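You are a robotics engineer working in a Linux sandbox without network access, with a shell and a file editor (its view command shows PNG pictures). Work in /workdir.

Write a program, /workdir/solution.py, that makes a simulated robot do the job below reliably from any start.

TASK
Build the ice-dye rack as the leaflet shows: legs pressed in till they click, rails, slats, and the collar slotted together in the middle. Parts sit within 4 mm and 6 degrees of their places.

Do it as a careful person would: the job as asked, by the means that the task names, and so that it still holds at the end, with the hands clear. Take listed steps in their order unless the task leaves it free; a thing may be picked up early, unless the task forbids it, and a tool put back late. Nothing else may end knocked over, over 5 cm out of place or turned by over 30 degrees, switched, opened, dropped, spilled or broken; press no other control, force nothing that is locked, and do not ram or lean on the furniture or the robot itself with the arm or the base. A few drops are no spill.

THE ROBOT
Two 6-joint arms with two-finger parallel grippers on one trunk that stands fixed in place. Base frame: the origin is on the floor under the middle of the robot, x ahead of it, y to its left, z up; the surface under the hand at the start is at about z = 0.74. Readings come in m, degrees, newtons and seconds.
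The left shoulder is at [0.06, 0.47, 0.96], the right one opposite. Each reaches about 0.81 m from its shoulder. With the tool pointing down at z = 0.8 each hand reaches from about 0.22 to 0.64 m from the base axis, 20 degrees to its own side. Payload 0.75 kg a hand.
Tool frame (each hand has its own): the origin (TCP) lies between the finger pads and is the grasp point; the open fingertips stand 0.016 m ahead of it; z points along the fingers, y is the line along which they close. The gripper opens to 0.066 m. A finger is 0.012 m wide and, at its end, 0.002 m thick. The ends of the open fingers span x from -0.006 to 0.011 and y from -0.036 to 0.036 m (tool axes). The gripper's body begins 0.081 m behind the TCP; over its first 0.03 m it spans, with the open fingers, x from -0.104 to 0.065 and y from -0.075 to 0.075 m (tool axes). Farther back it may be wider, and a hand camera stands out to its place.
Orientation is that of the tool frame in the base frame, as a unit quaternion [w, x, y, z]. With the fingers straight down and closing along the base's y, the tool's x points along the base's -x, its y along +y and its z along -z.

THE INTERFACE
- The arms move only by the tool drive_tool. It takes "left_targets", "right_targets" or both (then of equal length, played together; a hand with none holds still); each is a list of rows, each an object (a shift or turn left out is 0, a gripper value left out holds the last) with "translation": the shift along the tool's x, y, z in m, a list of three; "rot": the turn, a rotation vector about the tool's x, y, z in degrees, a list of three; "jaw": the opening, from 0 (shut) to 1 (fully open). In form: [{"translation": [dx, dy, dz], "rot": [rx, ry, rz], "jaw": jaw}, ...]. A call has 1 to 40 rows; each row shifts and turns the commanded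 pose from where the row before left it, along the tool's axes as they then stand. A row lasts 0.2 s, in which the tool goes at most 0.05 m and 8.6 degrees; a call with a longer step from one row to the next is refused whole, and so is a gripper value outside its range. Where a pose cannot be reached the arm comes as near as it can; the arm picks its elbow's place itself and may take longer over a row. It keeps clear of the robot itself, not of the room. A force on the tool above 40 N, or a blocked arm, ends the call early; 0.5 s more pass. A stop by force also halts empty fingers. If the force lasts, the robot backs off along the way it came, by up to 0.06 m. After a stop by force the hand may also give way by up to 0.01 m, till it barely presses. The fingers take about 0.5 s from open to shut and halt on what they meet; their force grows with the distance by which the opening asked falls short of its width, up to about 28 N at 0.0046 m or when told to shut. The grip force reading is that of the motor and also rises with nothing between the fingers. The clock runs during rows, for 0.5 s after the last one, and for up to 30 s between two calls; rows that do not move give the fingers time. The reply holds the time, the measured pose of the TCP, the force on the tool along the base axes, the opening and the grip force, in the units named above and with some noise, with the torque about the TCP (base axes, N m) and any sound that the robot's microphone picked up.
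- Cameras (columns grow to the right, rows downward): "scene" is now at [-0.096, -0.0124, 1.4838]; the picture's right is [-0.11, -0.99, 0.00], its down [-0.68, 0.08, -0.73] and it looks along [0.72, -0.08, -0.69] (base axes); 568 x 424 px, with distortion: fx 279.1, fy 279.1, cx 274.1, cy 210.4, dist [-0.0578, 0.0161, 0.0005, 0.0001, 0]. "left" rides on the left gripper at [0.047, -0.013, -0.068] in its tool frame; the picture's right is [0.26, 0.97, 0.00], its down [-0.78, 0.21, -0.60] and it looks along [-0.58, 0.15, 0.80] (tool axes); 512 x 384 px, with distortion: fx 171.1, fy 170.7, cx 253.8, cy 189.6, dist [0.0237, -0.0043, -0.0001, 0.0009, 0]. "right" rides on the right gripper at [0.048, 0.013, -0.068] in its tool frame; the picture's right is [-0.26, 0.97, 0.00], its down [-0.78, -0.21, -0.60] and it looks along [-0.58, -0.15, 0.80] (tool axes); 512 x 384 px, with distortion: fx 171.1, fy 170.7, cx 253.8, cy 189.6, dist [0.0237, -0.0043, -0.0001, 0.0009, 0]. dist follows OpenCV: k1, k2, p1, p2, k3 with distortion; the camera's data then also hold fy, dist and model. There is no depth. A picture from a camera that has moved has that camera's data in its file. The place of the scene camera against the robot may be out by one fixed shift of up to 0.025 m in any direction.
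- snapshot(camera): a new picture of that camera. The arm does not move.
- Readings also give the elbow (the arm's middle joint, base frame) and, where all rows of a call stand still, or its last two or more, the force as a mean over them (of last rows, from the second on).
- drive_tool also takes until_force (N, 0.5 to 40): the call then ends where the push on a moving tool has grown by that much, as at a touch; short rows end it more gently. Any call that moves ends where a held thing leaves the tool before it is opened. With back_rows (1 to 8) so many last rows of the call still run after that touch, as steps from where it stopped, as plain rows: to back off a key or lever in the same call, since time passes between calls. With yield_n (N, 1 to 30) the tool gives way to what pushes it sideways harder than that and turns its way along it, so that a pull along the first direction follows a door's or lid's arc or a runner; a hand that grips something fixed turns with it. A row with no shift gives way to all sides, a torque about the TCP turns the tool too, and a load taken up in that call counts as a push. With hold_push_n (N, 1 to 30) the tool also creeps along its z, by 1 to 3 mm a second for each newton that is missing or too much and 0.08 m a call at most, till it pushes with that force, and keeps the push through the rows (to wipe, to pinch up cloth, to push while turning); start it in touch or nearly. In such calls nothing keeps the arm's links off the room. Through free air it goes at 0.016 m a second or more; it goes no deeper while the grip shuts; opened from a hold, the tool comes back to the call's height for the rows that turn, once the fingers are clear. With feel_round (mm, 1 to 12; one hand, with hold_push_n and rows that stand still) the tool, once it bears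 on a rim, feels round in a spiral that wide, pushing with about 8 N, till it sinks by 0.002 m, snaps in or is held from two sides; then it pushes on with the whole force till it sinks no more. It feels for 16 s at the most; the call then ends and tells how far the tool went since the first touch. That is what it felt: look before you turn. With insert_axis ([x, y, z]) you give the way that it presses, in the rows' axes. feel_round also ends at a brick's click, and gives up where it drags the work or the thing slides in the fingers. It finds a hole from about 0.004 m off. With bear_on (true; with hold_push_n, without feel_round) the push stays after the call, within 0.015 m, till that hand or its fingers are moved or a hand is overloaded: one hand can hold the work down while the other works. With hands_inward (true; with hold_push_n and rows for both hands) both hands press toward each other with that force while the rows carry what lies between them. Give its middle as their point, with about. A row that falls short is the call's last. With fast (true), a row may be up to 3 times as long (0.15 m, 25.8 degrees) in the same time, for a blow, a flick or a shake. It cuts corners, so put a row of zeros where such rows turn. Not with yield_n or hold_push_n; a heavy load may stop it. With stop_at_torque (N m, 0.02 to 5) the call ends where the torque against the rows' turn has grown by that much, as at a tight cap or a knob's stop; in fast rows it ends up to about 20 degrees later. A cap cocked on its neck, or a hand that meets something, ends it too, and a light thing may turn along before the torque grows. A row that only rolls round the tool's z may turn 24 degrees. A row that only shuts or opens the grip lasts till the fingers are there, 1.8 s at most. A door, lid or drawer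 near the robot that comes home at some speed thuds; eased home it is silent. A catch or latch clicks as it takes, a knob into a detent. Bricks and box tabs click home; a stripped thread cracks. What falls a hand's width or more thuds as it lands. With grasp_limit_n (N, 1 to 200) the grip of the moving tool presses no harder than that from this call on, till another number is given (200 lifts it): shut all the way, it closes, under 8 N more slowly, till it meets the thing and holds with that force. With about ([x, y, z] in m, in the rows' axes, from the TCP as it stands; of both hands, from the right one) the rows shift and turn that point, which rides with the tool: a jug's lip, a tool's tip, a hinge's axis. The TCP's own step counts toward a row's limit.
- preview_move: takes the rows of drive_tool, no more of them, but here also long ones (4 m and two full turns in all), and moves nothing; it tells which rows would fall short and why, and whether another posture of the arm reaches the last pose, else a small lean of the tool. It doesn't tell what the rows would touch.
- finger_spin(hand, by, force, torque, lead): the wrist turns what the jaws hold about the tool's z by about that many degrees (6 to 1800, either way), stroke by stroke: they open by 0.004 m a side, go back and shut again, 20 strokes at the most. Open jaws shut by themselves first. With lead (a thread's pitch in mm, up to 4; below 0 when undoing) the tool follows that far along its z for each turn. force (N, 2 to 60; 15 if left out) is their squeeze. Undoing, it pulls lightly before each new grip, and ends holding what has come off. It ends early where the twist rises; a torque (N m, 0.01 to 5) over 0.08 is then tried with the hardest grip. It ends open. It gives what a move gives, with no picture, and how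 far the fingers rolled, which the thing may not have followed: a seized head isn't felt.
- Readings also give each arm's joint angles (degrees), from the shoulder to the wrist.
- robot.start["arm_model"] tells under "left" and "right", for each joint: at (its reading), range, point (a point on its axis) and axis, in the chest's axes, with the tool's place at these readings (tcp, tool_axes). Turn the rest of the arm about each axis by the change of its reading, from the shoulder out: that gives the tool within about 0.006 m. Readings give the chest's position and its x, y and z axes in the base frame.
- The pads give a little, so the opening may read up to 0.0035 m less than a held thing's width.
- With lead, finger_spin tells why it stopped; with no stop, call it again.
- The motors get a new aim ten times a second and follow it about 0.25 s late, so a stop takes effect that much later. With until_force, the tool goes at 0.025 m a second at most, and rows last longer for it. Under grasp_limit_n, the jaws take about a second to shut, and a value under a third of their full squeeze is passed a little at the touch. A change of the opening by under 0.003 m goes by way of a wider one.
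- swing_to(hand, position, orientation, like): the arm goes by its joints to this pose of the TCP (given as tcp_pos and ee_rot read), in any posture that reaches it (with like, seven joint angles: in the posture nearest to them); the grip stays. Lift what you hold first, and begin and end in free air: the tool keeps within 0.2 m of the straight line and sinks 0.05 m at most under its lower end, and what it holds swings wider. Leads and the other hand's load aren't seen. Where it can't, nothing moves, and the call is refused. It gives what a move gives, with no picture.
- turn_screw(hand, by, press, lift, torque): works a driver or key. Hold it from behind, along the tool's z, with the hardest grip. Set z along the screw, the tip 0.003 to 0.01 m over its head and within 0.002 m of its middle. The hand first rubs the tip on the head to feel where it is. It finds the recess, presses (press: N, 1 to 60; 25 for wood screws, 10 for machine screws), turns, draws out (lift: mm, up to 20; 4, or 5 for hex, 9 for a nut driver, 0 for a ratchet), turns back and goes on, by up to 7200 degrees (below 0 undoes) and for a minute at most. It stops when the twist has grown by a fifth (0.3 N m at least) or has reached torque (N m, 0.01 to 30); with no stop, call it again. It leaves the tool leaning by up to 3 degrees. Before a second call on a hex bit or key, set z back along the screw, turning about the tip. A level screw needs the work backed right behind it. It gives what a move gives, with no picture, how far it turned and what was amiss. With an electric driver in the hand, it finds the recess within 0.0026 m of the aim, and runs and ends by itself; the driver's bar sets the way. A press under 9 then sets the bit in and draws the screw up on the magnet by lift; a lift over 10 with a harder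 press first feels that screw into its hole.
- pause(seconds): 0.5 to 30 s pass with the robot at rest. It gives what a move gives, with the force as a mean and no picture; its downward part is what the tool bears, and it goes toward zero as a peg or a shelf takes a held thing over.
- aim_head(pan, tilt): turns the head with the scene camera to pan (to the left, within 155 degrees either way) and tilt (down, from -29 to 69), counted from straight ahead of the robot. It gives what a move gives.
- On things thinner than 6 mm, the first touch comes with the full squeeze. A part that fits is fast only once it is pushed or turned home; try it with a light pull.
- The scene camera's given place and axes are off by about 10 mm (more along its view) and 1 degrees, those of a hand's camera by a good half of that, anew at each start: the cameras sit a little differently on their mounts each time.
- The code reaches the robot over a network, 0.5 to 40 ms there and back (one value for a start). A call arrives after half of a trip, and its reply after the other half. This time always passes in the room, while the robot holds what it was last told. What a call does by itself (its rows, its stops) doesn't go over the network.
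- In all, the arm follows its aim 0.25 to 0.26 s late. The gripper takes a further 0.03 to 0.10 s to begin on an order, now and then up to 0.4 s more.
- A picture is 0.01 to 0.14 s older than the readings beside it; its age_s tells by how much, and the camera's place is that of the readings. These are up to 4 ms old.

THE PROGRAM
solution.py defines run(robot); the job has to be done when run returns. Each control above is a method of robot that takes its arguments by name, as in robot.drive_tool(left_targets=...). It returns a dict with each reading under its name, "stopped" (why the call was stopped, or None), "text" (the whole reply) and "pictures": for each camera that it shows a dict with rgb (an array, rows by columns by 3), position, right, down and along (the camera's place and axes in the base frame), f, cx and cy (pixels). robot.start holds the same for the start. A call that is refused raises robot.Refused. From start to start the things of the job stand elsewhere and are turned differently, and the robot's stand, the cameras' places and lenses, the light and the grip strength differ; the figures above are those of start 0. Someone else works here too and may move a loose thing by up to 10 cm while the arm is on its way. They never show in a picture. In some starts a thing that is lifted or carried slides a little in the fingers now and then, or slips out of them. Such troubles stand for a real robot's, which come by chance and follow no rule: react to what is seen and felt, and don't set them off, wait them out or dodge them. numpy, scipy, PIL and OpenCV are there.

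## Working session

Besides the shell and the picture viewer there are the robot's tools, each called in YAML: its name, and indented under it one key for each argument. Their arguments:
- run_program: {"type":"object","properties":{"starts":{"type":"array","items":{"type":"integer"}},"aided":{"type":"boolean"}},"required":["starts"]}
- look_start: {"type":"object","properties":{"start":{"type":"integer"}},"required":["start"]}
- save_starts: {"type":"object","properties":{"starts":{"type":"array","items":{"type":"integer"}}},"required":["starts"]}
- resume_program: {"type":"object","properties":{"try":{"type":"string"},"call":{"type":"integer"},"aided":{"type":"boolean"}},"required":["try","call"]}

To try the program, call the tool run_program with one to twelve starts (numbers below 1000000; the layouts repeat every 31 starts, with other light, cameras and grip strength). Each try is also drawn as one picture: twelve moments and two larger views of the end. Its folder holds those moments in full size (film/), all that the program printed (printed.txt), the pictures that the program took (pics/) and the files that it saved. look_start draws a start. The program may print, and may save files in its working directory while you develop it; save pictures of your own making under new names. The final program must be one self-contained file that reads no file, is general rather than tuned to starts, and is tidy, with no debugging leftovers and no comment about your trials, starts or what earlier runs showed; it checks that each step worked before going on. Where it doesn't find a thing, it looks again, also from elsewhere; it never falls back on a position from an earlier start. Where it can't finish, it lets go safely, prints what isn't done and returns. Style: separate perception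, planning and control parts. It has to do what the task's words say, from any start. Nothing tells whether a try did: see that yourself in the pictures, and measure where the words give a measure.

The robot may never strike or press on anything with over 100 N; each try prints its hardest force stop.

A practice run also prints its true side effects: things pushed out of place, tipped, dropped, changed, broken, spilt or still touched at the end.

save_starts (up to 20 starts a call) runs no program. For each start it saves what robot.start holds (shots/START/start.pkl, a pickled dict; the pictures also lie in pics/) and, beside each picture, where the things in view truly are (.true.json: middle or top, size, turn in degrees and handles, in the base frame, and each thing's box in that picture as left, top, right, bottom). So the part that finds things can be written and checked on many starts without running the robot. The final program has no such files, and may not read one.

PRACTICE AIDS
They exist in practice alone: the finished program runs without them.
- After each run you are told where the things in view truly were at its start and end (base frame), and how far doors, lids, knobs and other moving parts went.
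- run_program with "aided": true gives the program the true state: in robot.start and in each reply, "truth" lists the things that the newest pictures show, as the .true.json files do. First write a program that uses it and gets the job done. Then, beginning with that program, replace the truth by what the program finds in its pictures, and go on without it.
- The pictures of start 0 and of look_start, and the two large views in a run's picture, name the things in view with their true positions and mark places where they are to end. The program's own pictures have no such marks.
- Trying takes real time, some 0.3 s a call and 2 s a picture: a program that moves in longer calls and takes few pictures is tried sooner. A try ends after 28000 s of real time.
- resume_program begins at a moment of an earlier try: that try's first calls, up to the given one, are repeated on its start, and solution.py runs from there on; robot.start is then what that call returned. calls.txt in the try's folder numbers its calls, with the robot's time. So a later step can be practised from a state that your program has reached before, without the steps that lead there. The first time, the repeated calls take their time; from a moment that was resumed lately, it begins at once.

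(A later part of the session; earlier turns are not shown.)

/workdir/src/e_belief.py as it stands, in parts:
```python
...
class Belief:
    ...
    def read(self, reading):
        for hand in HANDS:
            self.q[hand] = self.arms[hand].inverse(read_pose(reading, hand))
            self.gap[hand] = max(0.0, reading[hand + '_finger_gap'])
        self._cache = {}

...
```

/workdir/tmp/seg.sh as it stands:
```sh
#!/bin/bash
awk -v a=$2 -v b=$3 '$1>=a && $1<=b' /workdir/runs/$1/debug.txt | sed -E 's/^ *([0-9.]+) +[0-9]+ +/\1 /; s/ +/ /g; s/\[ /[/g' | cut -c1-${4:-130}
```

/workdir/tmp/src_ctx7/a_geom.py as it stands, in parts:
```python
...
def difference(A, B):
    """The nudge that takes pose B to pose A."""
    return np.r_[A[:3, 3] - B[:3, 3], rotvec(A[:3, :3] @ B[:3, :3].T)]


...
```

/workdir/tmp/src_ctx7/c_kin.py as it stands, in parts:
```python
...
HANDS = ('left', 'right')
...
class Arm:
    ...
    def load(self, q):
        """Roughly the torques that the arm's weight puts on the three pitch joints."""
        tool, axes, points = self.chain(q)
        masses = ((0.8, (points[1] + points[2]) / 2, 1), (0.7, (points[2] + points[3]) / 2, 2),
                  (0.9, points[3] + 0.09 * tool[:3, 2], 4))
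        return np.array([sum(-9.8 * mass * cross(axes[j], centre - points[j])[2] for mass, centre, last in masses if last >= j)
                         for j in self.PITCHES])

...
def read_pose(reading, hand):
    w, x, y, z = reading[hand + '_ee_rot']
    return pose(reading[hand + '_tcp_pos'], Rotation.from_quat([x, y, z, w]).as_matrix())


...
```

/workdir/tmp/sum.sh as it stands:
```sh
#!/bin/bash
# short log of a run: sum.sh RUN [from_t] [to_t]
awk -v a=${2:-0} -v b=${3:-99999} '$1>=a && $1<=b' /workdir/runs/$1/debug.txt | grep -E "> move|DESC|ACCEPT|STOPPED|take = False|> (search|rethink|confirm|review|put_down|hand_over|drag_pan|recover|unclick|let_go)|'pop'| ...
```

```bash
cd /workdir && tmp/seg.sh 018_start39 300 351 150 | head -70
```

```text
300.2 look 52 left bo0:0.88/0.3 d[0.3 -0.5 0.2] [0. 0. -0.1] pa1:0.80/0.6 d[0. -0.7 0.2] [0. 0. -0.1] ra2:0.78/0.8 ra3:0.86/0.7 sl11:0.98/1.0 sl12:0.9
300.2 > move plan c1.3 sl13 l[site [34.4 0. 11.6] lean 45 open 34 c0.2] -> l[site [34.4 0. 11.6] lean 45 open 34 c0.4] seat(slat -72 0)
300.2 > take sl13 l[site [34.4 0. 11.6] lean 45 open 34 c0.2]
305.7 look 53 left sl13:0.99/1.0 d[1.3 1.3 -0.1] [-0.2 0.1 -0.1] pa1:0.82/0.6 d[1.7 1.4 -0.8] [-0.2 0.1 -0.2] ra2:0.84/0.4 le18:0.91/0.4 sl11:0.98/0.6
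306.5 look 54 left sl13:0.99/1.0 d[-0. -0.1 0. ] [0. 0. 0.1] pa1:0.83/0.6 d[-0.1 -0. 0.1] [0. -0. 0.] ra2:0.84/0.4 le18:0.93/0.4 sl11:0.98/0.6 sl12:0.
307.4 steer z794.0 err [-3. 2.6 48.5] [0.4 0. -0.3] F [0.4 -0.7 2.1]
308.1 steer z794.0 err [-3.4 1.7 47.4] [0.5 0.1 -0.6] F [-1. 1.8 2.1]
308.8 steer z794.0 err [-2.8 1.9 46.6] [0.3 0.4 -0.6] F [-1.9 2.5 1.4]
309.5 steer z794.0 err [-1.9 2.1 46.4] [0.2 0.5 -0.6] F [-1. 2. 1.9]
310.2 steer z794.0 err [-1.8 1.9 46.5] [0.2 0.4 -0.6] F [-1.3 2.7 1.9]
310.9 steer z794.0 err [-1.2 1.4 47.3] [0.1 0.2 -0.4] F [-0.6 2.3 1.5]
311.7 steer z794.0 err [-1.2 1.4 47.4] [0.1 0.1 -0.5] F [-0.5 0.4 1.5]
312.4 steer z794.0 err [-1.2 1.3 47.4] [0.1 0.1 -0.5] F [0. 1. 2.3]
313.1 steer z794.0 err [-1. 1.2 47.5] [0.1 0.1 -0.6] F [-0.1 1.8 2.1]
313.8 steer z794.0 err [-1. 1.2 47.5] [0.1 0.1 -0.6] F [-0.5 1.3 1. ]
314.6 steer z794.0 err [-1. 1.2 47.5] [0.1 0.1 -0.6] F [-0.8 1.3 1.9]
315.3 steer z794.0 err [-0.9 1.2 47.5] [0.1 0.1 -0.6] F [-0.4 1.3 0.4]
316.0 steer z794.0 err [-0.7 2.7 48.5] [0.5 -0.4 0. ] F [-1.6 2.8 1.5]
317.1 < take = False
317.1 < move = True
317.1 > move plan c1.4 sl13 l[site [-31.6 0. 14.4] lean -45 open 34 c0.3] -> l[site [-31.6 0. 14.4] lean -45 open 34 c0.5] seat(slat -72 0)
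317.1 > take sl13 l[site [-31.6 0. 14.4] lean -45 open 34 c0.3]
324.0 look 55 left sl13:0.98/0.5 d[2.2 -0.2 -0.1] [-0. 0.3 0.1] pa1:0.71/0.3 d[2.3 -0.3 0.2] [-0.1 0.3 -0. ] ra2:0.90/0.2 ra3:0.88/0.9 sl12:0.97/1.0 s
325.6 look 56 left sl13:0.98/0.7 d[0.1 0.2 0.1] [0. -0.1 -0. ] pa1:0.66/0.3 d[-0.1 0.2 0.1] [-0. -0. -0.] ra2:0.84/0.3 le19:0.91/0.2 le18:0.88/0.2 sl1
326.6 steer z796.7 err [-2.5 2.9 46.9] [0.5 -0. -0.1] F [-0.4 -0.8 2.6]
327.3 steer z796.7 err [-3. 2.4 46.1] [0.5 0.3 -0.2] F [-1.6 2.6 2.6]
328.1 steer z796.7 err [-2.6 1.2 45.5] [0.2 0.6 -0.6] F [-1.8 3.3 1. ]
328.8 steer z796.7 err [-1.3 1.8 45.6] [0.1 0.6 -0.5] F [-1.9 2.6 1.2]
329.5 steer z796.7 err [-1.5 2. 45.4] [0.2 0.6 -0.5] F [-0.6 3.6 0.7]
330.2 steer z796.7 err [-0.7 0.8 46.8] [0.2 0.5 -0.3] F [-0.5 3.9 2. ]
330.9 steer z796.7 err [-0.8 0.5 46.9] [0.2 0.3 -0.5] F [-0.4 2.7 2.2]
331.7 steer z796.7 err [-1.6 -0. 47. ] [0.1 0.2 -0.5] F [-0.9 3.3 0.3]
332.4 steer z796.7 err [-1.5 -0.2 47.1] [0.1 0.2 -0.5] F [-1.5 3.1 1.5]
333.1 steer z796.7 err [-1.4 -0.3 47.1] [0.1 0.2 -0.5] F [-1.7 3.7 1.1]
333.8 steer z796.7 err [-1. -0.1 47.2] [0.2 0.2 -0.5] F [-1.6 1.6 1. ]
334.5 steer z796.7 err [-1. 0.1 47.2] [0.2 0.2 -0.5] F [-1.3 0.7 1.3]
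335.3 steer z796.7 err [-0.9 0.1 47.2] [0.2 0.2 -0.5] F [-0.7 1.6 0.7]
336.4 < take = False
336.4 < move = True
336.4 > move plan c1.5 sl12 l[site [-31.6 0. 14.4] lean -45 open 34 c0.4] -> l[site [-31.6 0. 14.4] lean -45 open 34 c0.5] seat(slat -72 0)
336.4 > take sl12 l[site [-31.6 0. 14.4] lean -45 open 34 c0.4]
338.2 look 57 left sl12:0.98/0.6 d[-0.4 -0.4 0.1] [0.1 -0. 0. ] sl11:0.98/0.6 sl10:0.98/0.7
339.6 look 58 left sl12:0.98/0.7 d[0.3 0.1 0.2] [-0. 0. -0.] sl11:0.98/0.8 sl10:0.98/0.9
340.4 steer z800.6 err [-3.4 1.9 44.4] [0.7 0.5 -0.4] F [1.2 -1.9 1.9]
341.1 steer z800.6 err [-4.1 0.8 43.5] [0.3 0.7 -0.7] F [-2.7 0.3 1.7]
341.8 steer z800.6 err [-4.2 0.3 43. ] [0.2 0.9 -0.8] F [-2.6 0.8 1.4]
342.5 steer z800.6 err [-2.5 0.3 43.6] [-0.1 0.7 -0.7] F [-3. 1.7 2. ]
343.2 steer z800.6 err [-2.3 -0.1 43.8] [-0.2 0.6 -0.7] F [-2.4 3. 1. ]
344.0 steer z800.6 err [-2.4 -0.6 44. ] [-0.4 0.6 -0.6] F [-3.6 3.8 1.3]
344.7 steer z800.6 err [-2.3 -0.8 44.1] [-0.4 0.6 -0.6] F [-3.5 2.6 1.7]
345.4 steer z800.6 err [-2.2 -1. 44.2] [-0.4 0.6 -0.6] F [-3.2 3.3 1.8]
346.1 steer z800.6 err [-2. -1.1 44.2] [-0.3 0.6 -0.5] F [-2.8 3. 0.8]
346.8 steer z800.6 err [-1.8 -1.3 44.1] [-0.4 0.6 -0.6] F [-2.3 3. 1.5]
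347.6 steer z800.6 err [-1.7 -1.4 44.1] [-0.4 0.6 -0.6] F [-2.4 3.3 0.1]
348.3 steer z800.6 err [-1.7 -1.5 44.2] [-0.4 0.6 -0.6] F [-2.1 2.7 1.1]
349.0 steer z800.6 err [-1.9 -1.8 44.1] [-0.4 0.6 -0.6] F [-1.8 1.8 1.7]
350.1 < take = False
350.1 < move = True
350.1 > move plan c1.7 sl12 l[site [34.4 0. 11.6] lean 45 open 34 c0.6] -> l[site [34.4 0. 11.6] lean 45 open 34 c0.4] seat(slat -72 0)
350.1 > take sl12 l[site [34.4 0. 11.6] lean 45 open 34 c0.6]
```

```bash
cd /workdir && python3 - <<'EOF'
import pickle,numpy as np
np.set_printoptions(precision=3,suppress=True,linewidth=200)
c=pickle.load(open('runs/018_start39/calls.pkl','rb'))
print(c[0].keys())
for x in c:
    if 286<x['t']<310 or 316.5<x['t']<327.5:
        print(x['t'],x['rows'],x['left_joint angles'],np.degrees(x['goal']['left']).round(1),x['left_tcp_pos'],x['aim']['left'][:3,3],x['left_elbow'])
EOF
ls runs/018_start39 | head; awk 'NR>=300 && NR<=306' runs/018_start39/calls.txt | cut -c1-300
```

```text
dict_keys(['stopped', 't', 'left_tcp_pos', 'left_ee_rot', 'left_ft_force', 'left_ft_torque', 'left_finger_gap', 'left_finger_force', 'left_joint angles', 'left_elbow', 'right_tcp_pos', 'right_ee_rot', 'right_ft_force', 'right_ft_torque', 'right_finger_gap', 'right_finger_force', 'right_joint angles', 'right_elbow', "left joints allow a turn about the tool's z of", 'chest position', 'chest axes', 'head pan, tilt', 'aim', 'goal', 'rows'])
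286.7 {'left': 2} [60.7, 42.9, 0.0, 56.5, 2.1, 83.1, -29.3] [-60.7  42.8  56.9  -2.2  82.2  29.2] [0.3154, -0.0001, 0.8908] [ 0.317 -0.004  0.907] [0.181, 0.2541, 1.1391]
289.9 {'left': 13} [10.9, -1.7, 0.0, 102.6, 2.8, 80.1, 0.0] [-11.1  -1.6 103.5  -2.3  79.   -0.7] [0.3938, 0.3962, 1.0052] [0.392 0.398 1.008] [0.1099, 0.4601, 1.2622]
293.6 {'right': 16} [10.6, -1.9, 0.0, 103.0, 2.8, 79.9, 0.1] [-11.1  -1.6 103.5  -2.3  79.   -0.7] [0.3929, 0.3978, 1.0046] [0.392 0.398 1.008] [0.1089, 0.4611, 1.2619]
297.1 {'right': 14} [10.6, -2.0, 0.0, 103.1, 2.8, 79.9, 0.1] [-11.1  -1.6 103.5  -2.3  79.   -0.7] [0.3927, 0.3979, 1.0048] [0.392 0.398 1.008] [0.1079, 0.4611, 1.262]
300.2 {'left': 13} [58.0, 35.1, 0.0, 63.9, 2.3, 82.5, 2.8] [-57.9  35.4  63.8  -2.2  82.   -2.8] [0.325, 0.0315, 0.9244] [0.326 0.029 0.92 ] [0.1768, 0.2819, 1.1709]
305.7 {'left': 24} [66.6, 17.6, 0.0, 128.3, -80.6, 41.1, -49.4] [-66.5  18.7 128.   81.4  40.9  48. ] [0.3304, 0.1707, 0.8428] [0.329 0.171 0.832] [0.1179, 0.3351, 1.2281]
306.5 {'left': 4} [66.6, 17.6, 0.0, 128.4, -80.6, 41.1, -49.4] [-66.2  26.7 127.5  91.1  40.5  35.8] [0.3303, 0.1708, 0.8425] [0.333 0.169 0.792] [0.1179, 0.3351, 1.2281]
307.4 {'left': 1} [66.6, 17.6, 0.0, 128.4, -80.6, 41.1, -49.4] [-66.3  26.8 127.5  91.1  40.5  35.9] [0.3302, 0.171, 0.8423] [0.334 0.167 0.786] [0.1179, 0.3351, 1.2281]
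308.1 {'left': 1} [66.6, 17.7, 0.0, 128.4, -80.8, 40.7, -49.4] [-66.3  26.8 127.5  91.1  40.5  35.9] [0.3299, 0.1701, 0.8413] [0.336 0.164 0.787] [0.1192, 0.3338, 1.228]
308.8 {'left': 1} [66.4, 17.8, 0.0, 128.3, -80.8, 40.3, -49.5] [-66.3  26.8 127.5  91.1  40.5  35.9] [0.3305, 0.1702, 0.8405] [0.338 0.163 0.788] [0.119, 0.3342, 1.2269]
309.5 {'left': 1} [66.2, 17.8, 0.0, 128.3, -80.9, 40.2, -49.5] [-66.3  26.8 127.5  91.1  40.5  35.9] [0.3314, 0.1704, 0.8403] [0.338 0.164 0.788] [0.1199, 0.3339, 1.2269]
317.1 {'left': 3} [67.1, 9.4, 0.0, 128.1, -70.0, 43.2, -63.1] [-66.5  18.7 127.9  81.5  40.8  48. ] [0.3241, 0.175, 0.8866] [0.331 0.167 0.847] [0.102, 0.3711, 1.246]
324.0 {'left': 31} [66.5, 9.1, 0.0, 127.0, -69.4, 43.2, 115.8] [ -66.1   18.4  127.6   81.    40.7 -131. ] [0.3294, 0.1724, 0.8922] [0.334 0.169 0.838] [0.1019, 0.373, 1.2471]
325.6 {'left': 5} [66.2, 16.3, 0.0, 128.0, -78.6, 41.0, 127.8] [ -65.9   26.4  127.2   90.3   40.2 -142.8] [0.3322, 0.1714, 0.8498] [0.337 0.167 0.795] [0.117, 0.34, 1.2309]
326.6 {'left': 1} [66.2, 17.7, 0.0, 128.0, -80.0, 40.8, 129.7] [ -65.9   26.5  127.3   90.5   40.3 -143.2] [0.3323, 0.1711, 0.8422] [0.337 0.166 0.788] [0.1197, 0.335, 1.2279]
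327.3 {'left': 1} [66.2, 17.7, 0.0, 128.0, -80.0, 40.4, 129.6] [ -65.9   26.5  127.3   90.5   40.3 -143.2] [0.3319, 0.1705, 0.8414] [0.339 0.164 0.789] [0.1197, 0.335, 1.2279]
calls.pkl
calls.txt
debug.txt
film
film.png
looks
pics
printed.txt
solution.py
300 339.6 s drive_tool
301 339.6 s snapshot
302 340.4 s drive_tool
303 341.1 s drive_tool
304 341.8 s drive_tool
305 342.5 s drive_tool
306 343.2 s drive_tool
```

```bash
cd /workdir && python3 - <<'EOF'
import pickle,numpy as np,glob,collections
for f in sorted(glob.glob('runs/01[678]_*/calls.pkl')):
    c=pickle.load(open(f,'rb')); base=set(c[0]); extra=collections.Counter(k for x in c for k in x if k not in base)
    short=[(x['t'],max(x['rows'].values()),round(x['t']-p['t'],1)) for p,x in zip(c,c[1:]) if x['t']-p['t']<0.2*max(x['rows'].values())+0.35]
    print(f,dict(extra),short[:6])
    for x in c:
        for k in x:
            if k not in base and k not in('heard',) and 'allow' not in k and extra[k]<9: print('   ',x['t'],k,x[k])
EOF
grep -n -E " 30[056]\.[0-9] s" runs/018_start39/calls.txt; cat runs/018_start39/printed.txt | head
```

```text
runs/017_start35/calls.pkl {"right joints allow a turn about the tool's z of": 279, 'left_mean force': 120, 'right_mean force': 120, 'heard': 4} []
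runs/017_start40/calls.pkl {"left joints allow a turn about the tool's z of": 82, 'left_mean force': 79, 'right_mean force': 79, 'heard': 4} []
runs/017_start41/calls.pkl {"left joints allow a turn about the tool's z of": 203, 'left_mean force': 76, 'right_mean force': 76, 'heard': 4} []
runs/017_start43/calls.pkl {"left joints allow a turn about the tool's z of": 492, 'left_mean force': 93, 'right_mean force': 93, 'stopped in row 2 (right hand)': 1, 'heard': 4} [(49.8, 13, 1.1)]
    49.8 stopped in row 2 (right hand) the held thing left the tool; the commanded pose is now the measured one
runs/018_start35/calls.pkl {"right joints allow a turn about the tool's z of": 139, 'left_mean force': 62, 'right_mean force': 62, 'heard': 4, 'stopped in row 9 (left hand)': 1} [(360.1, 13, 2.2)]
    360.1 stopped in row 9 (left hand) the held thing left the tool; the commanded pose is now the measured one
runs/018_start39/calls.pkl {"right joints allow a turn about the tool's z of": 173, 'left_mean force': 51, 'right_mean force': 51, 'heard': 4, 'left hand out of reach, approached as far as the arm can': 3} [(306.5, 4, 0.8)]
    306.5 left hand out of reach, approached as far as the arm can row 1 (row 1: the arm would meet the robot's body; short by 0.014 m and 0.0 degrees)
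    307.4 left hand out of reach, approached as far as the arm can row 1 (row 1: the arm would meet the robot's body; short by 0.006 m and 0.0 degrees)
    538.0 left hand out of reach, approached as far as the arm can row 1 (row 1: the arm would meet the robot's body; short by 0.004 m and 0.0 degrees)
runs/018_start43/calls.pkl {"left joints allow a turn about the tool's z of": 182, 'left_mean force': 82, 'right_mean force': 82, 'heard': 4, 'stopped in row 1 (left hand)': 1} [(229.5, 13, 0.7)]
    229.5 stopped in row 1 (left hand) the held thing left the tool; the commanded pose is now the measured one
runs/018_start44/calls.pkl {"left joints allow a turn about the tool's z of": 161, 'left_mean force': 82, 'right_mean force': 82, 'heard': 4} []
260:260 300.2 s drive_tool
261:261 300.2 s snapshot
262:262 305.7 s drive_tool
263:263 305.7 s snapshot
264:264 306.5 s drive_tool
265:265 306.6 s snapshot
Not done: 5 x slat, 2 x long wall, 2 x short wall
```

```bash
cd /workdir && tmp/sum.sh 018_start35 280 640 | head -60
```

```text
304 D True h 0.0 beside 0.7 []
308 ACCEPT? ra2 [-0.1 -0.3 -0.2] 0.3 mm 0.1 deg
308 > review 4
316 MOVE c1.5 sl11 l -45 -> l -45 seat(slat -72 0)
342 D True h 0.6 beside 1.3 []
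346 ACCEPT? sl11 [ 0.2  0.4 -0.2] 0.5 mm 0.5 deg
346 MOVE c1.1 sl12 l -15 -> l -15 seat(slat -36 0)
360 STOPPED stopped in row 9 (left hand): the held thing left the tool; the commanded pose is now the measured
360 > recover
364 > search
366 > review 4
375 MOVE c1.1 sl13 l -15 -> l -15 seat(slat -36 0)
403 < take = False
403 MOVE c1.1 sl10 l -15 -> l -15 seat(slat -36 0)
421 < take = False
421 MOVE c1.2 sl13 l 15 -> l 15 seat(slat -36 0)
444 < take = False
444 MOVE c1.2 sl14 l -15 -> l -15 seat(slat -36 0)
492 D False h 41.9 beside 1.4 []
511 D False h 41.8 beside 1.9 []
532 D False h 45.5 beside 1.0 []
553 D False h 49.7 beside 0.7 []
555 > put_down sl14
574 MOVE c0.8 sl14 l -30 -> l -30 seat(slat -36 0)
586 < take = False
586 MOVE c1.1 sl14 l -30 -> l -30 seat(slat -36 0)
630 D False h 38.3 beside 1.8 []
```

```bash
cd /workdir && tmp/sum.sh 018_start44 | grep -v -E "le[0-9]+ |snap" | tail -42; cat tmp/p1.out | cut -c1-330 | grep -E "FAIL|NOPART" | sed -E 's/np.int64//g; s/array//g' | awk '{s=$1; for(i=2;i<=NF;i++) if ($i ~ /FAIL/) {s=s" "$i" "$(i+1)" "$(i+2); break}; print s}'; wc -l tmp/p1.out
```

```text
392 ACCEPT? sl11 [ 0.6 -3.6 -0.1] 3.7 mm 0.2 deg
392 > confirm sl11 seat(slat 72 0) 0.4
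399 MOVE c0.6 sl12 l -15 -> l -15 seat(slat 36 0)
427 D True h -0.1 beside 1.2 []
431 ACCEPT? sl12 [ 0.4  0.  -0.1] 0.4 mm 0.2 deg
431 MOVE c0.8 sl13 l -30 -> l -30 seat(slat 0 0)
460 D True h 0.2 beside 0.3 []
464 ACCEPT? sl13 [ 0.4 -3.1 -0.1] 3.1 mm 0.3 deg
464 > confirm sl13 seat(slat 0 0) 0.4
490 ACCEPT? sl13 [ 0.3  0.9 -0.2] 0.9 mm 0.2 deg
490 MOVE c1.6 sl14 l -30 -> l -30 seat(slat -36 0)
518 D True h -0.2 beside 1.1 []
523 ACCEPT? sl14 [ 0.7 -2.1 -0.1] 2.2 mm 0.2 deg
523 MOVE c4.3 sl10 l -15 -> l -15 seat(slat 334 148)
549 MOVE c1.5 sl10 r -30 -> r -30 seat(slat -72 0)
577 D True h 0.1 beside 1.6 []
582 ACCEPT? sl10 [ 0.5 -0.9 -0.2] 1.0 mm 0.3 deg
582 > review 5
587 MOVE c0.2 lo4 r 15 -> r 15 seat(long wall 0 -46)
605 D True h 0.0 beside 0.5 []
610 ACCEPT? lo4 [ 0.1  0.7 -0.1] 0.7 mm 0.6 deg
610 MOVE c0.1 lo5 r 15 -> r 15 seat(long wall 0 46)
631 D True h 0.8 beside 0.5 []
636 ACCEPT? lo5 [ 0.2  1.1 -0.2] 1.2 mm 0.2 deg
636 > review 6
642 MOVE c0.0 sh8 r 0 -> r 0 seat(short wall 66 0)
674 D True h -0.9 beside 2.1 []
680 ACCEPT? sh8 [-0.3 -0.5 -0.4] 0.7 mm 0.4 deg
680 MOVE cinf None None -> None None
680 > rethink
684 > search
684 > review 6
690 MOVE cinf None None -> None None
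690 > rethink
695 > search
695 > review 6
702 MOVE cinf None None -> None None
702 > rethink
706 > search
706 > review 6
713 MOVE cinf None None -> None None
713 > rethink
0 FAIL-short wall[(([ 708.,
2 FAIL-leg[(([664., -68.]), [(0),
3 FAIL-leg[(([ 716., -285.]),
5 FAIL-leg[(([ 658., -344.]),
6 FAIL-slat[(([657., -71.]), [(0),
11 FAIL-short wall[(([ 657.,
19 FAIL-leg[(([ 707., -301.]),
20 FAIL-leg[(([ 663., -360.]),
26 FAIL-short wall[(([ 658.,
28 FAIL-short wall[(([ 664.,
31 tmp/p1.out
```

```bash
cd /workdir && python3 - <<'EOF'
exec(open('/workdir/tmp/off.py').read())
np.set_printoptions(precision=1,suppress=True,linewidth=200)
for run,a,b in (('018_start35',356,404),('018_start43',226,240),('017_start43',46,60)):
    c=pickle.load(open(f'runs/{run}/calls.pkl','rb')); print(run)
    for x in c:
        if a<x['t']<b and (x['t']<376 or max(x['rows'].values())>3):
            print(x['t'],x['rows'],x['stopped'] and 'STOP',*[(difference(x['aim'][h],read_pose(x,h))*np.r_[[1000]*3,[57.3]*3]) for h in HANDS],(read_pose(x,'left')[:3,3]*1000).round())
EOF
```

```text
018_start35
356.4 {'left': 1} None [-0.4  3.9 -5.1  0.3 -0.   0.4] [-0.3 -0.3  1.3 -0.  -1.3  0.1] [536. 296. 773.]
357.9 {'left': 5} None [ 7.7 -0.6 20.4 -0.8 -2.7  0.1] [-0.3 -0.3  1.2 -0.  -1.3  0.1] [532. 296. 829.]
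360.1 {'left': 13} STOP [0. 0. 0. 0. 0. 0.] [0. 0. 0. 0. 0. 0.] [508.  92. 881.]
361.2 {'left': 3} None [-1.  -1.2 -1.1  0.2  0.2  0. ] [-0.1 -0.2 -0.1  0.  -0.   0.1] [509.  93. 882.]
362.2 {'left': 1} None [-0.8 -1.8 -1.  -0.   0.2  0. ] [-0.1 -0.2 -0.1  0.  -0.   0.1] [509.  94. 882.]
363.7 {'left': 5} None [ 2.7 -1.6  2.8  0.1 -0.1  0.5] [-0.1 -0.3 -0.2  0.  -0.   0.1] [507.  95. 958.]
364.4 {'right': 1} None [ 2.2 -1.6  0.8  0.2  0.1  0.5] [-0.1 -0.3 -0.2  0.  -0.   0.1] [507.  95. 960.]
366.5 {'left': 8} None [-0.4 -0.1 -2.1  0.4  0.7  0.1] [-0.2 -0.4 -0.3  0.  -0.   0.1] [446. 132. 888.]
369.3 {'left': 5} None [ 0.3 -4.8  1.2  0.1  0.6 -0.1] [-0.1 -0.4 -0.2  0.  -0.   0.1] [376.  58. 947.]
371.9 {'left': 10} None [-0.7 -2.4 -3.2  1.9  0.8  0.4] [-0.2 -0.4 -0.1  0.  -0.   0.1] [ 395.  404. 1010.]
375.0 {'right': 13} None [ 0.  -3.5 -3.1  2.   0.8  0.4] [-0.1  2.1  0.7  0.5  0.2  0.1] [ 394.  405. 1010.]
378.3 {'right': 12} None [ 0.2 -3.6 -3.2  2.   0.8  0.3] [-1.2 -2.4  4.7  0.3 -1.  -0.2] [ 394.  405. 1010.]
380.4 {'left': 8} None [ -0.6  -0.4 -20.4   1.9   1.6   0.2] [-0.4 -1.3  5.2  0.3 -1.   0.1] [537. 250. 862.]
381.8 {'left': 4} None [ -7.2   3.3 -24.8   2.1   2.   -0.2] [-0.2 -1.2  5.3  0.3 -1.   0.1] [540. 248. 819.]
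403.5 {'left': 4} None [3.  0.1 2.7 1.  0.1 0.5] [ 0.8 -0.6  4.   0.2 -0.8  0.2] [536. 248. 858.]
018_start43
226.3 {'left': 1} None [ 4.2 -0.5 -6.  -0.  -0.4 -0.2] [-0.8 -0.4  3.7  0.  -1.3 -0.1] [426. 346. 773.]
227.2 {'left': 1} None [ 3.6 -0.5 -5.8 -0.  -0.4 -0.2] [-0.8 -0.4  3.6  0.  -1.3 -0.1] [426. 346. 773.]
228.8 {'left': 5} None [ 6.5 -2.   7.4 -0.9 -1.9  0.1] [-1.  -0.5  3.5  0.  -1.3 -0.1] [422. 346. 837.]
229.5 {'left': 13} STOP [0. 0. 0. 0. 0. 0.] [0. 0. 0. 0. 0. 0.] [423. 346. 840.]
230.7 {'left': 3} None [0.  0.  0.1 0.  0.  0. ] [0. 0. 0. 0. 0. 0.] [423. 346. 840.]
231.6 {'left': 1} None [ 0.1  1.   0.1 -0.1  0.   0.2] [0. 0. 0. 0. 0. 0.] [423. 345. 840.]
233.0 {'left': 4} None [ 4.1 -1.5 13.9 -1.2 -1.7  0.2] [ 0.   0.   0.  -0.  -0.  -0.1] [420. 344. 898.]
233.8 {'right': 1} None [ 3.9 -1.5 13.4 -1.2 -1.7  0.4] [ 0.   0.   0.  -0.  -0.  -0.1] [420. 344. 898.]
236.9 {'left': 13} None [ 1.3  1.1  7.1 -0.4 -1.3  1. ] [ 0.1  0.  -0.1 -0.  -0.  -0.1] [360. 376. 894.]
239.6 {'left': 3} None [ 2.4  3.2  7.5 -0.4 -1.8  0.3] [ 0.1  0.  -0.1 -0.  -0.  -0.1] [ 389.  397. 1003.]
017_start43
48.7 {'right': 11} None [-3.6 -0.3  4.1  0.8 -0.8 -0.2] [-0.8 -4.1 -4.7 -0.8  0.5  0. ] [ 394.  399. 1004.]
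49.8 {'right': 13} STOP [-3.6 -0.7  4.   0.6 -0.8 -0.2] [0. 0. 0. 0. 0. 0.] [ 394.  399. 1004.]
50.9 {'left': 3} None [-3.6 -0.7  4.   0.6 -0.8 -0.2] [-0.3 -0.1  0.  -0.2  0.1 -0.1] [ 394.  399. 1004.]
51.7 {'left': 1} None [-3.6 -0.7  4.   0.6 -0.8 -0.2] [-0.4  0.   0.  -0.2  0.1 -0.1] [ 394.  399. 1004.]
52.6 {'right': 1} None [-3.6 -0.7  3.9  0.6 -0.8 -0.2] [-0.4 -0.3  0.  -0.2  0.1  0. ] [ 394.  399. 1004.]
54.2 {'right': 5} None [-3.6 -0.6  3.9  0.6 -0.8 -0.2] [ 2.3  0.5  9.9  0.3 -0.7 -0. ] [ 394.  399. 1004.]
57.4 {'right': 13} None [-3.6 -0.6  3.9  0.6 -0.8 -0.1] [-3.1  0.8  1.8 -0.   0.4  0. ] [ 394.  399. 1004.]
59.6 {'right': 4} None [-3.5 -0.6  3.8  0.6 -0.8 -0.1] [-0.6 -2.4  7.9 -0.  -1.   0.3] [ 394.  399. 1004.]
```

```bash
cd /workdir; ls; wc -l src/*.py
```

```text
mk.sh
pics
runs
shots
solution.py
src
start0
tmp
   129 src/a_geom.py
   297 src/b_shapes.py
   111 src/c_kin.py
   231 src/d_view.py
   206 src/e_belief.py
   431 src/f_sight.py
   474 src/g_plan.py
   120 src/h_control.py
   313 src/i_skills.py
   262 src/j_job.py
    50 src/xlib.py
    31 src/xlib2.py
   111 src/z_debug.py
  2766 total
```

```bash
cd /workdir; cat src/h_control.py
```

```text
# ======================================================================================
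# Control, part 1: soft joints, with friction fed forward and the rest corrected from the readings
# ======================================================================================
FULL_OPENING = 66.0


class Stopped(Exception):
    """The robot ended a move early."""


class Motion:
    """Drives the hands to true poses. Openings are in mm."""
    LAG_MIDDLE = np.array([0, -0.65, 0.1, 0, -0.1, 0]) * DEG
    LAG_SWING = np.array([0.15, 1.05, 0.35, 0.17, 0.2, 0.17]) * DEG
    STIFFNESS = np.array([43, 265, 227, 10.4, 37, 10.4])

    def __init__(self, robot, belief):
        self.robot, self.belief = robot, belief
        self.sounds, self.pops = [], []
        self.reply = robot.start
        self.aim = {hand: read_pose(robot.start, hand) for hand in HANDS}
        for T in self.aim.values():
            if norm(rotvec(T[:3, :3] @ TOOL_DOWN.T)) < 2 * DEG:
                T[:3, :3] = TOOL_DOWN
        self.goal = dict(belief.q)
        self.side = {hand: np.zeros(6) for hand in HANDS}
        self.trim = {hand: np.zeros(6) for hand in HANDS}

    def _rows_to(self, hand, extra=0.0):
        """Rows that take the command to where it brings the joints to their goal, and extra beyond."""
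        lag = self.LAG_MIDDLE + self.LAG_SWING * self.side[hand] + self.trim[hand]
        start, end, rows = self.aim[hand], self.belief.arms[hand].forward(self.goal[hand] + lag + extra), []
        span = difference(end, start)
        count = max(1, math.ceil(max(norm(span[:3]) / 0.048, norm(span[3:]) / (8.4 * DEG))))
        for i in range(count):
            reached = blend(start, end, (i + 1) / count)
            step, self.aim[hand] = inv(self.aim[hand]) @ reached, reached
            rows.append({'translation': step[:3, 3].tolist(), 'rot': (rotvec(step[:3, :3]) / DEG).tolist()})
        return rows

    def _rows_along(self, hand, path, pace):
        """Rows through a list of joint readings, at about pace metres a row."""
        arm, rows = self.belief.arms[hand], []
        for q in path:
            poses = [arm.forward(between) for between in np.linspace(self.goal[hand], q, 4)]
            spans = [difference(b, a) for a, b in zip(poses, poses[1:])]
            count = max(1, math.ceil(3 * max(max(norm(s[:3]) / pace, norm(s[3:]) / (7.5 * DEG)) for s in spans)))
            for between in np.linspace(self.goal[hand], q, count + 1)[1:]:
                self.side[hand] = (self.side[hand] + (between - self.goal[hand]) / (0.5 * DEG)).clip(-1, 1)
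                self.goal[hand] = between
                rows += self._rows_to(hand)
        return rows

    def send(self, rows):
        """Plays each hand's rows. After a stop, the commands stand where the hands are."""
        count = max(map(len, rows.values()))
        for first in range(0, count, 40):
            targets = {hand + '_targets': (own + [{}] * count)[first:min(count, first + 40)] for hand, own in rows.items()}
            self.reply = reply = self.robot.drive_tool(**targets)
            self.belief.read(reply)
            heard = re.findall(r'\w+', str(reply.get('heard', '')))
            self.sounds += heard
            if 'pop' in heard:
                self.pops.append(min((self.belief.pose(hand)[:3, 3] for hand in rows), key=lambda point: point[2]))
            if reply['stopped']:
                for hand in HANDS:
                    self.aim[hand] = read_pose(reply, hand)
                    self._stand(hand)
                raise Stopped(reply['stopped'])

    def _stand(self, hand):
        self.goal[hand], self.side[hand], self.trim[hand] = self.belief.q[hand], np.zeros(6), np.zeros(6)

    def follow(self, paths, opening=None, rest=1, pace=0.04):
        """Takes one hand or both through lists of joint readings."""
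        rows = {hand: self._rows_along(hand, path, pace) + [{}] * rest for hand, path in paths.items()}
        if opening is not None:
            for own in rows.values():
                own[len(own) // 2] = dict(own[len(own) // 2], jaw=min(1.0, opening / FULL_OPENING))
        self.send(rows)

    def joints(self, hand, T):
        return self.belief.arms[hand].reading_for(T, self.belief.error(hand))

    def line(self, hand, T, opening=None, rest=0, pace=0.015):
        """A straight move."""
        start = self.belief.arms[hand].true_pose(self.goal[hand], self.belief.error(hand))[0]
        count = max(1, math.ceil(norm(T[:3, 3] - start[:3, 3]) / pace))
        self.follow({hand: [self.joints(hand, blend(start, T, (i + 1) / count)) for i in range(count)]}, opening, rest)

    def steer(self, hand, T, rest=0):
        """A short move that also makes up for half of what the joints missed of the last one."""
        self.trim[hand] = (self.trim[hand] + 0.5 * (self.goal[hand] - self.belief.q[hand])).clip(-1.2 * DEG, 1.2 * DEG)
        self.line(hand, T, rest=rest)

    def upthrust(self, hand):
        return self.reply[hand + '_ft_force'][2]

    def forget_trim(self, hand):
        self.trim[hand] = np.zeros(6)

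    def bear(self, hand, force, point):
        """Pushes straight down through a point with about force newtons, until the hand's next move."""
        _, axes, points = self.belief.arms[hand].chain(self.goal[hand] + self.belief.error(hand)[Arm.OFFSETS])
        self.send({hand: self._rows_to(hand, -force * cross(axes, point - points)[:, 2] / self.STIFFNESS) + [{}]})

    def relax(self, hand):
        """Takes the command back to where the hand is, so that it pushes nothing."""
        self._stand(hand)
        self.send({hand: self._rows_to(hand)})

    def grip(self, hand, opening):
        """Sets the fingers and returns the opening that they reach."""
        self.send({hand: [{'jaw': min(1.0, opening / FULL_OPENING)}]})
        return self.belief.gap[hand] / MM

    def rest(self, hand, rows=1):
        self.send({hand: [{}] * rows})
```

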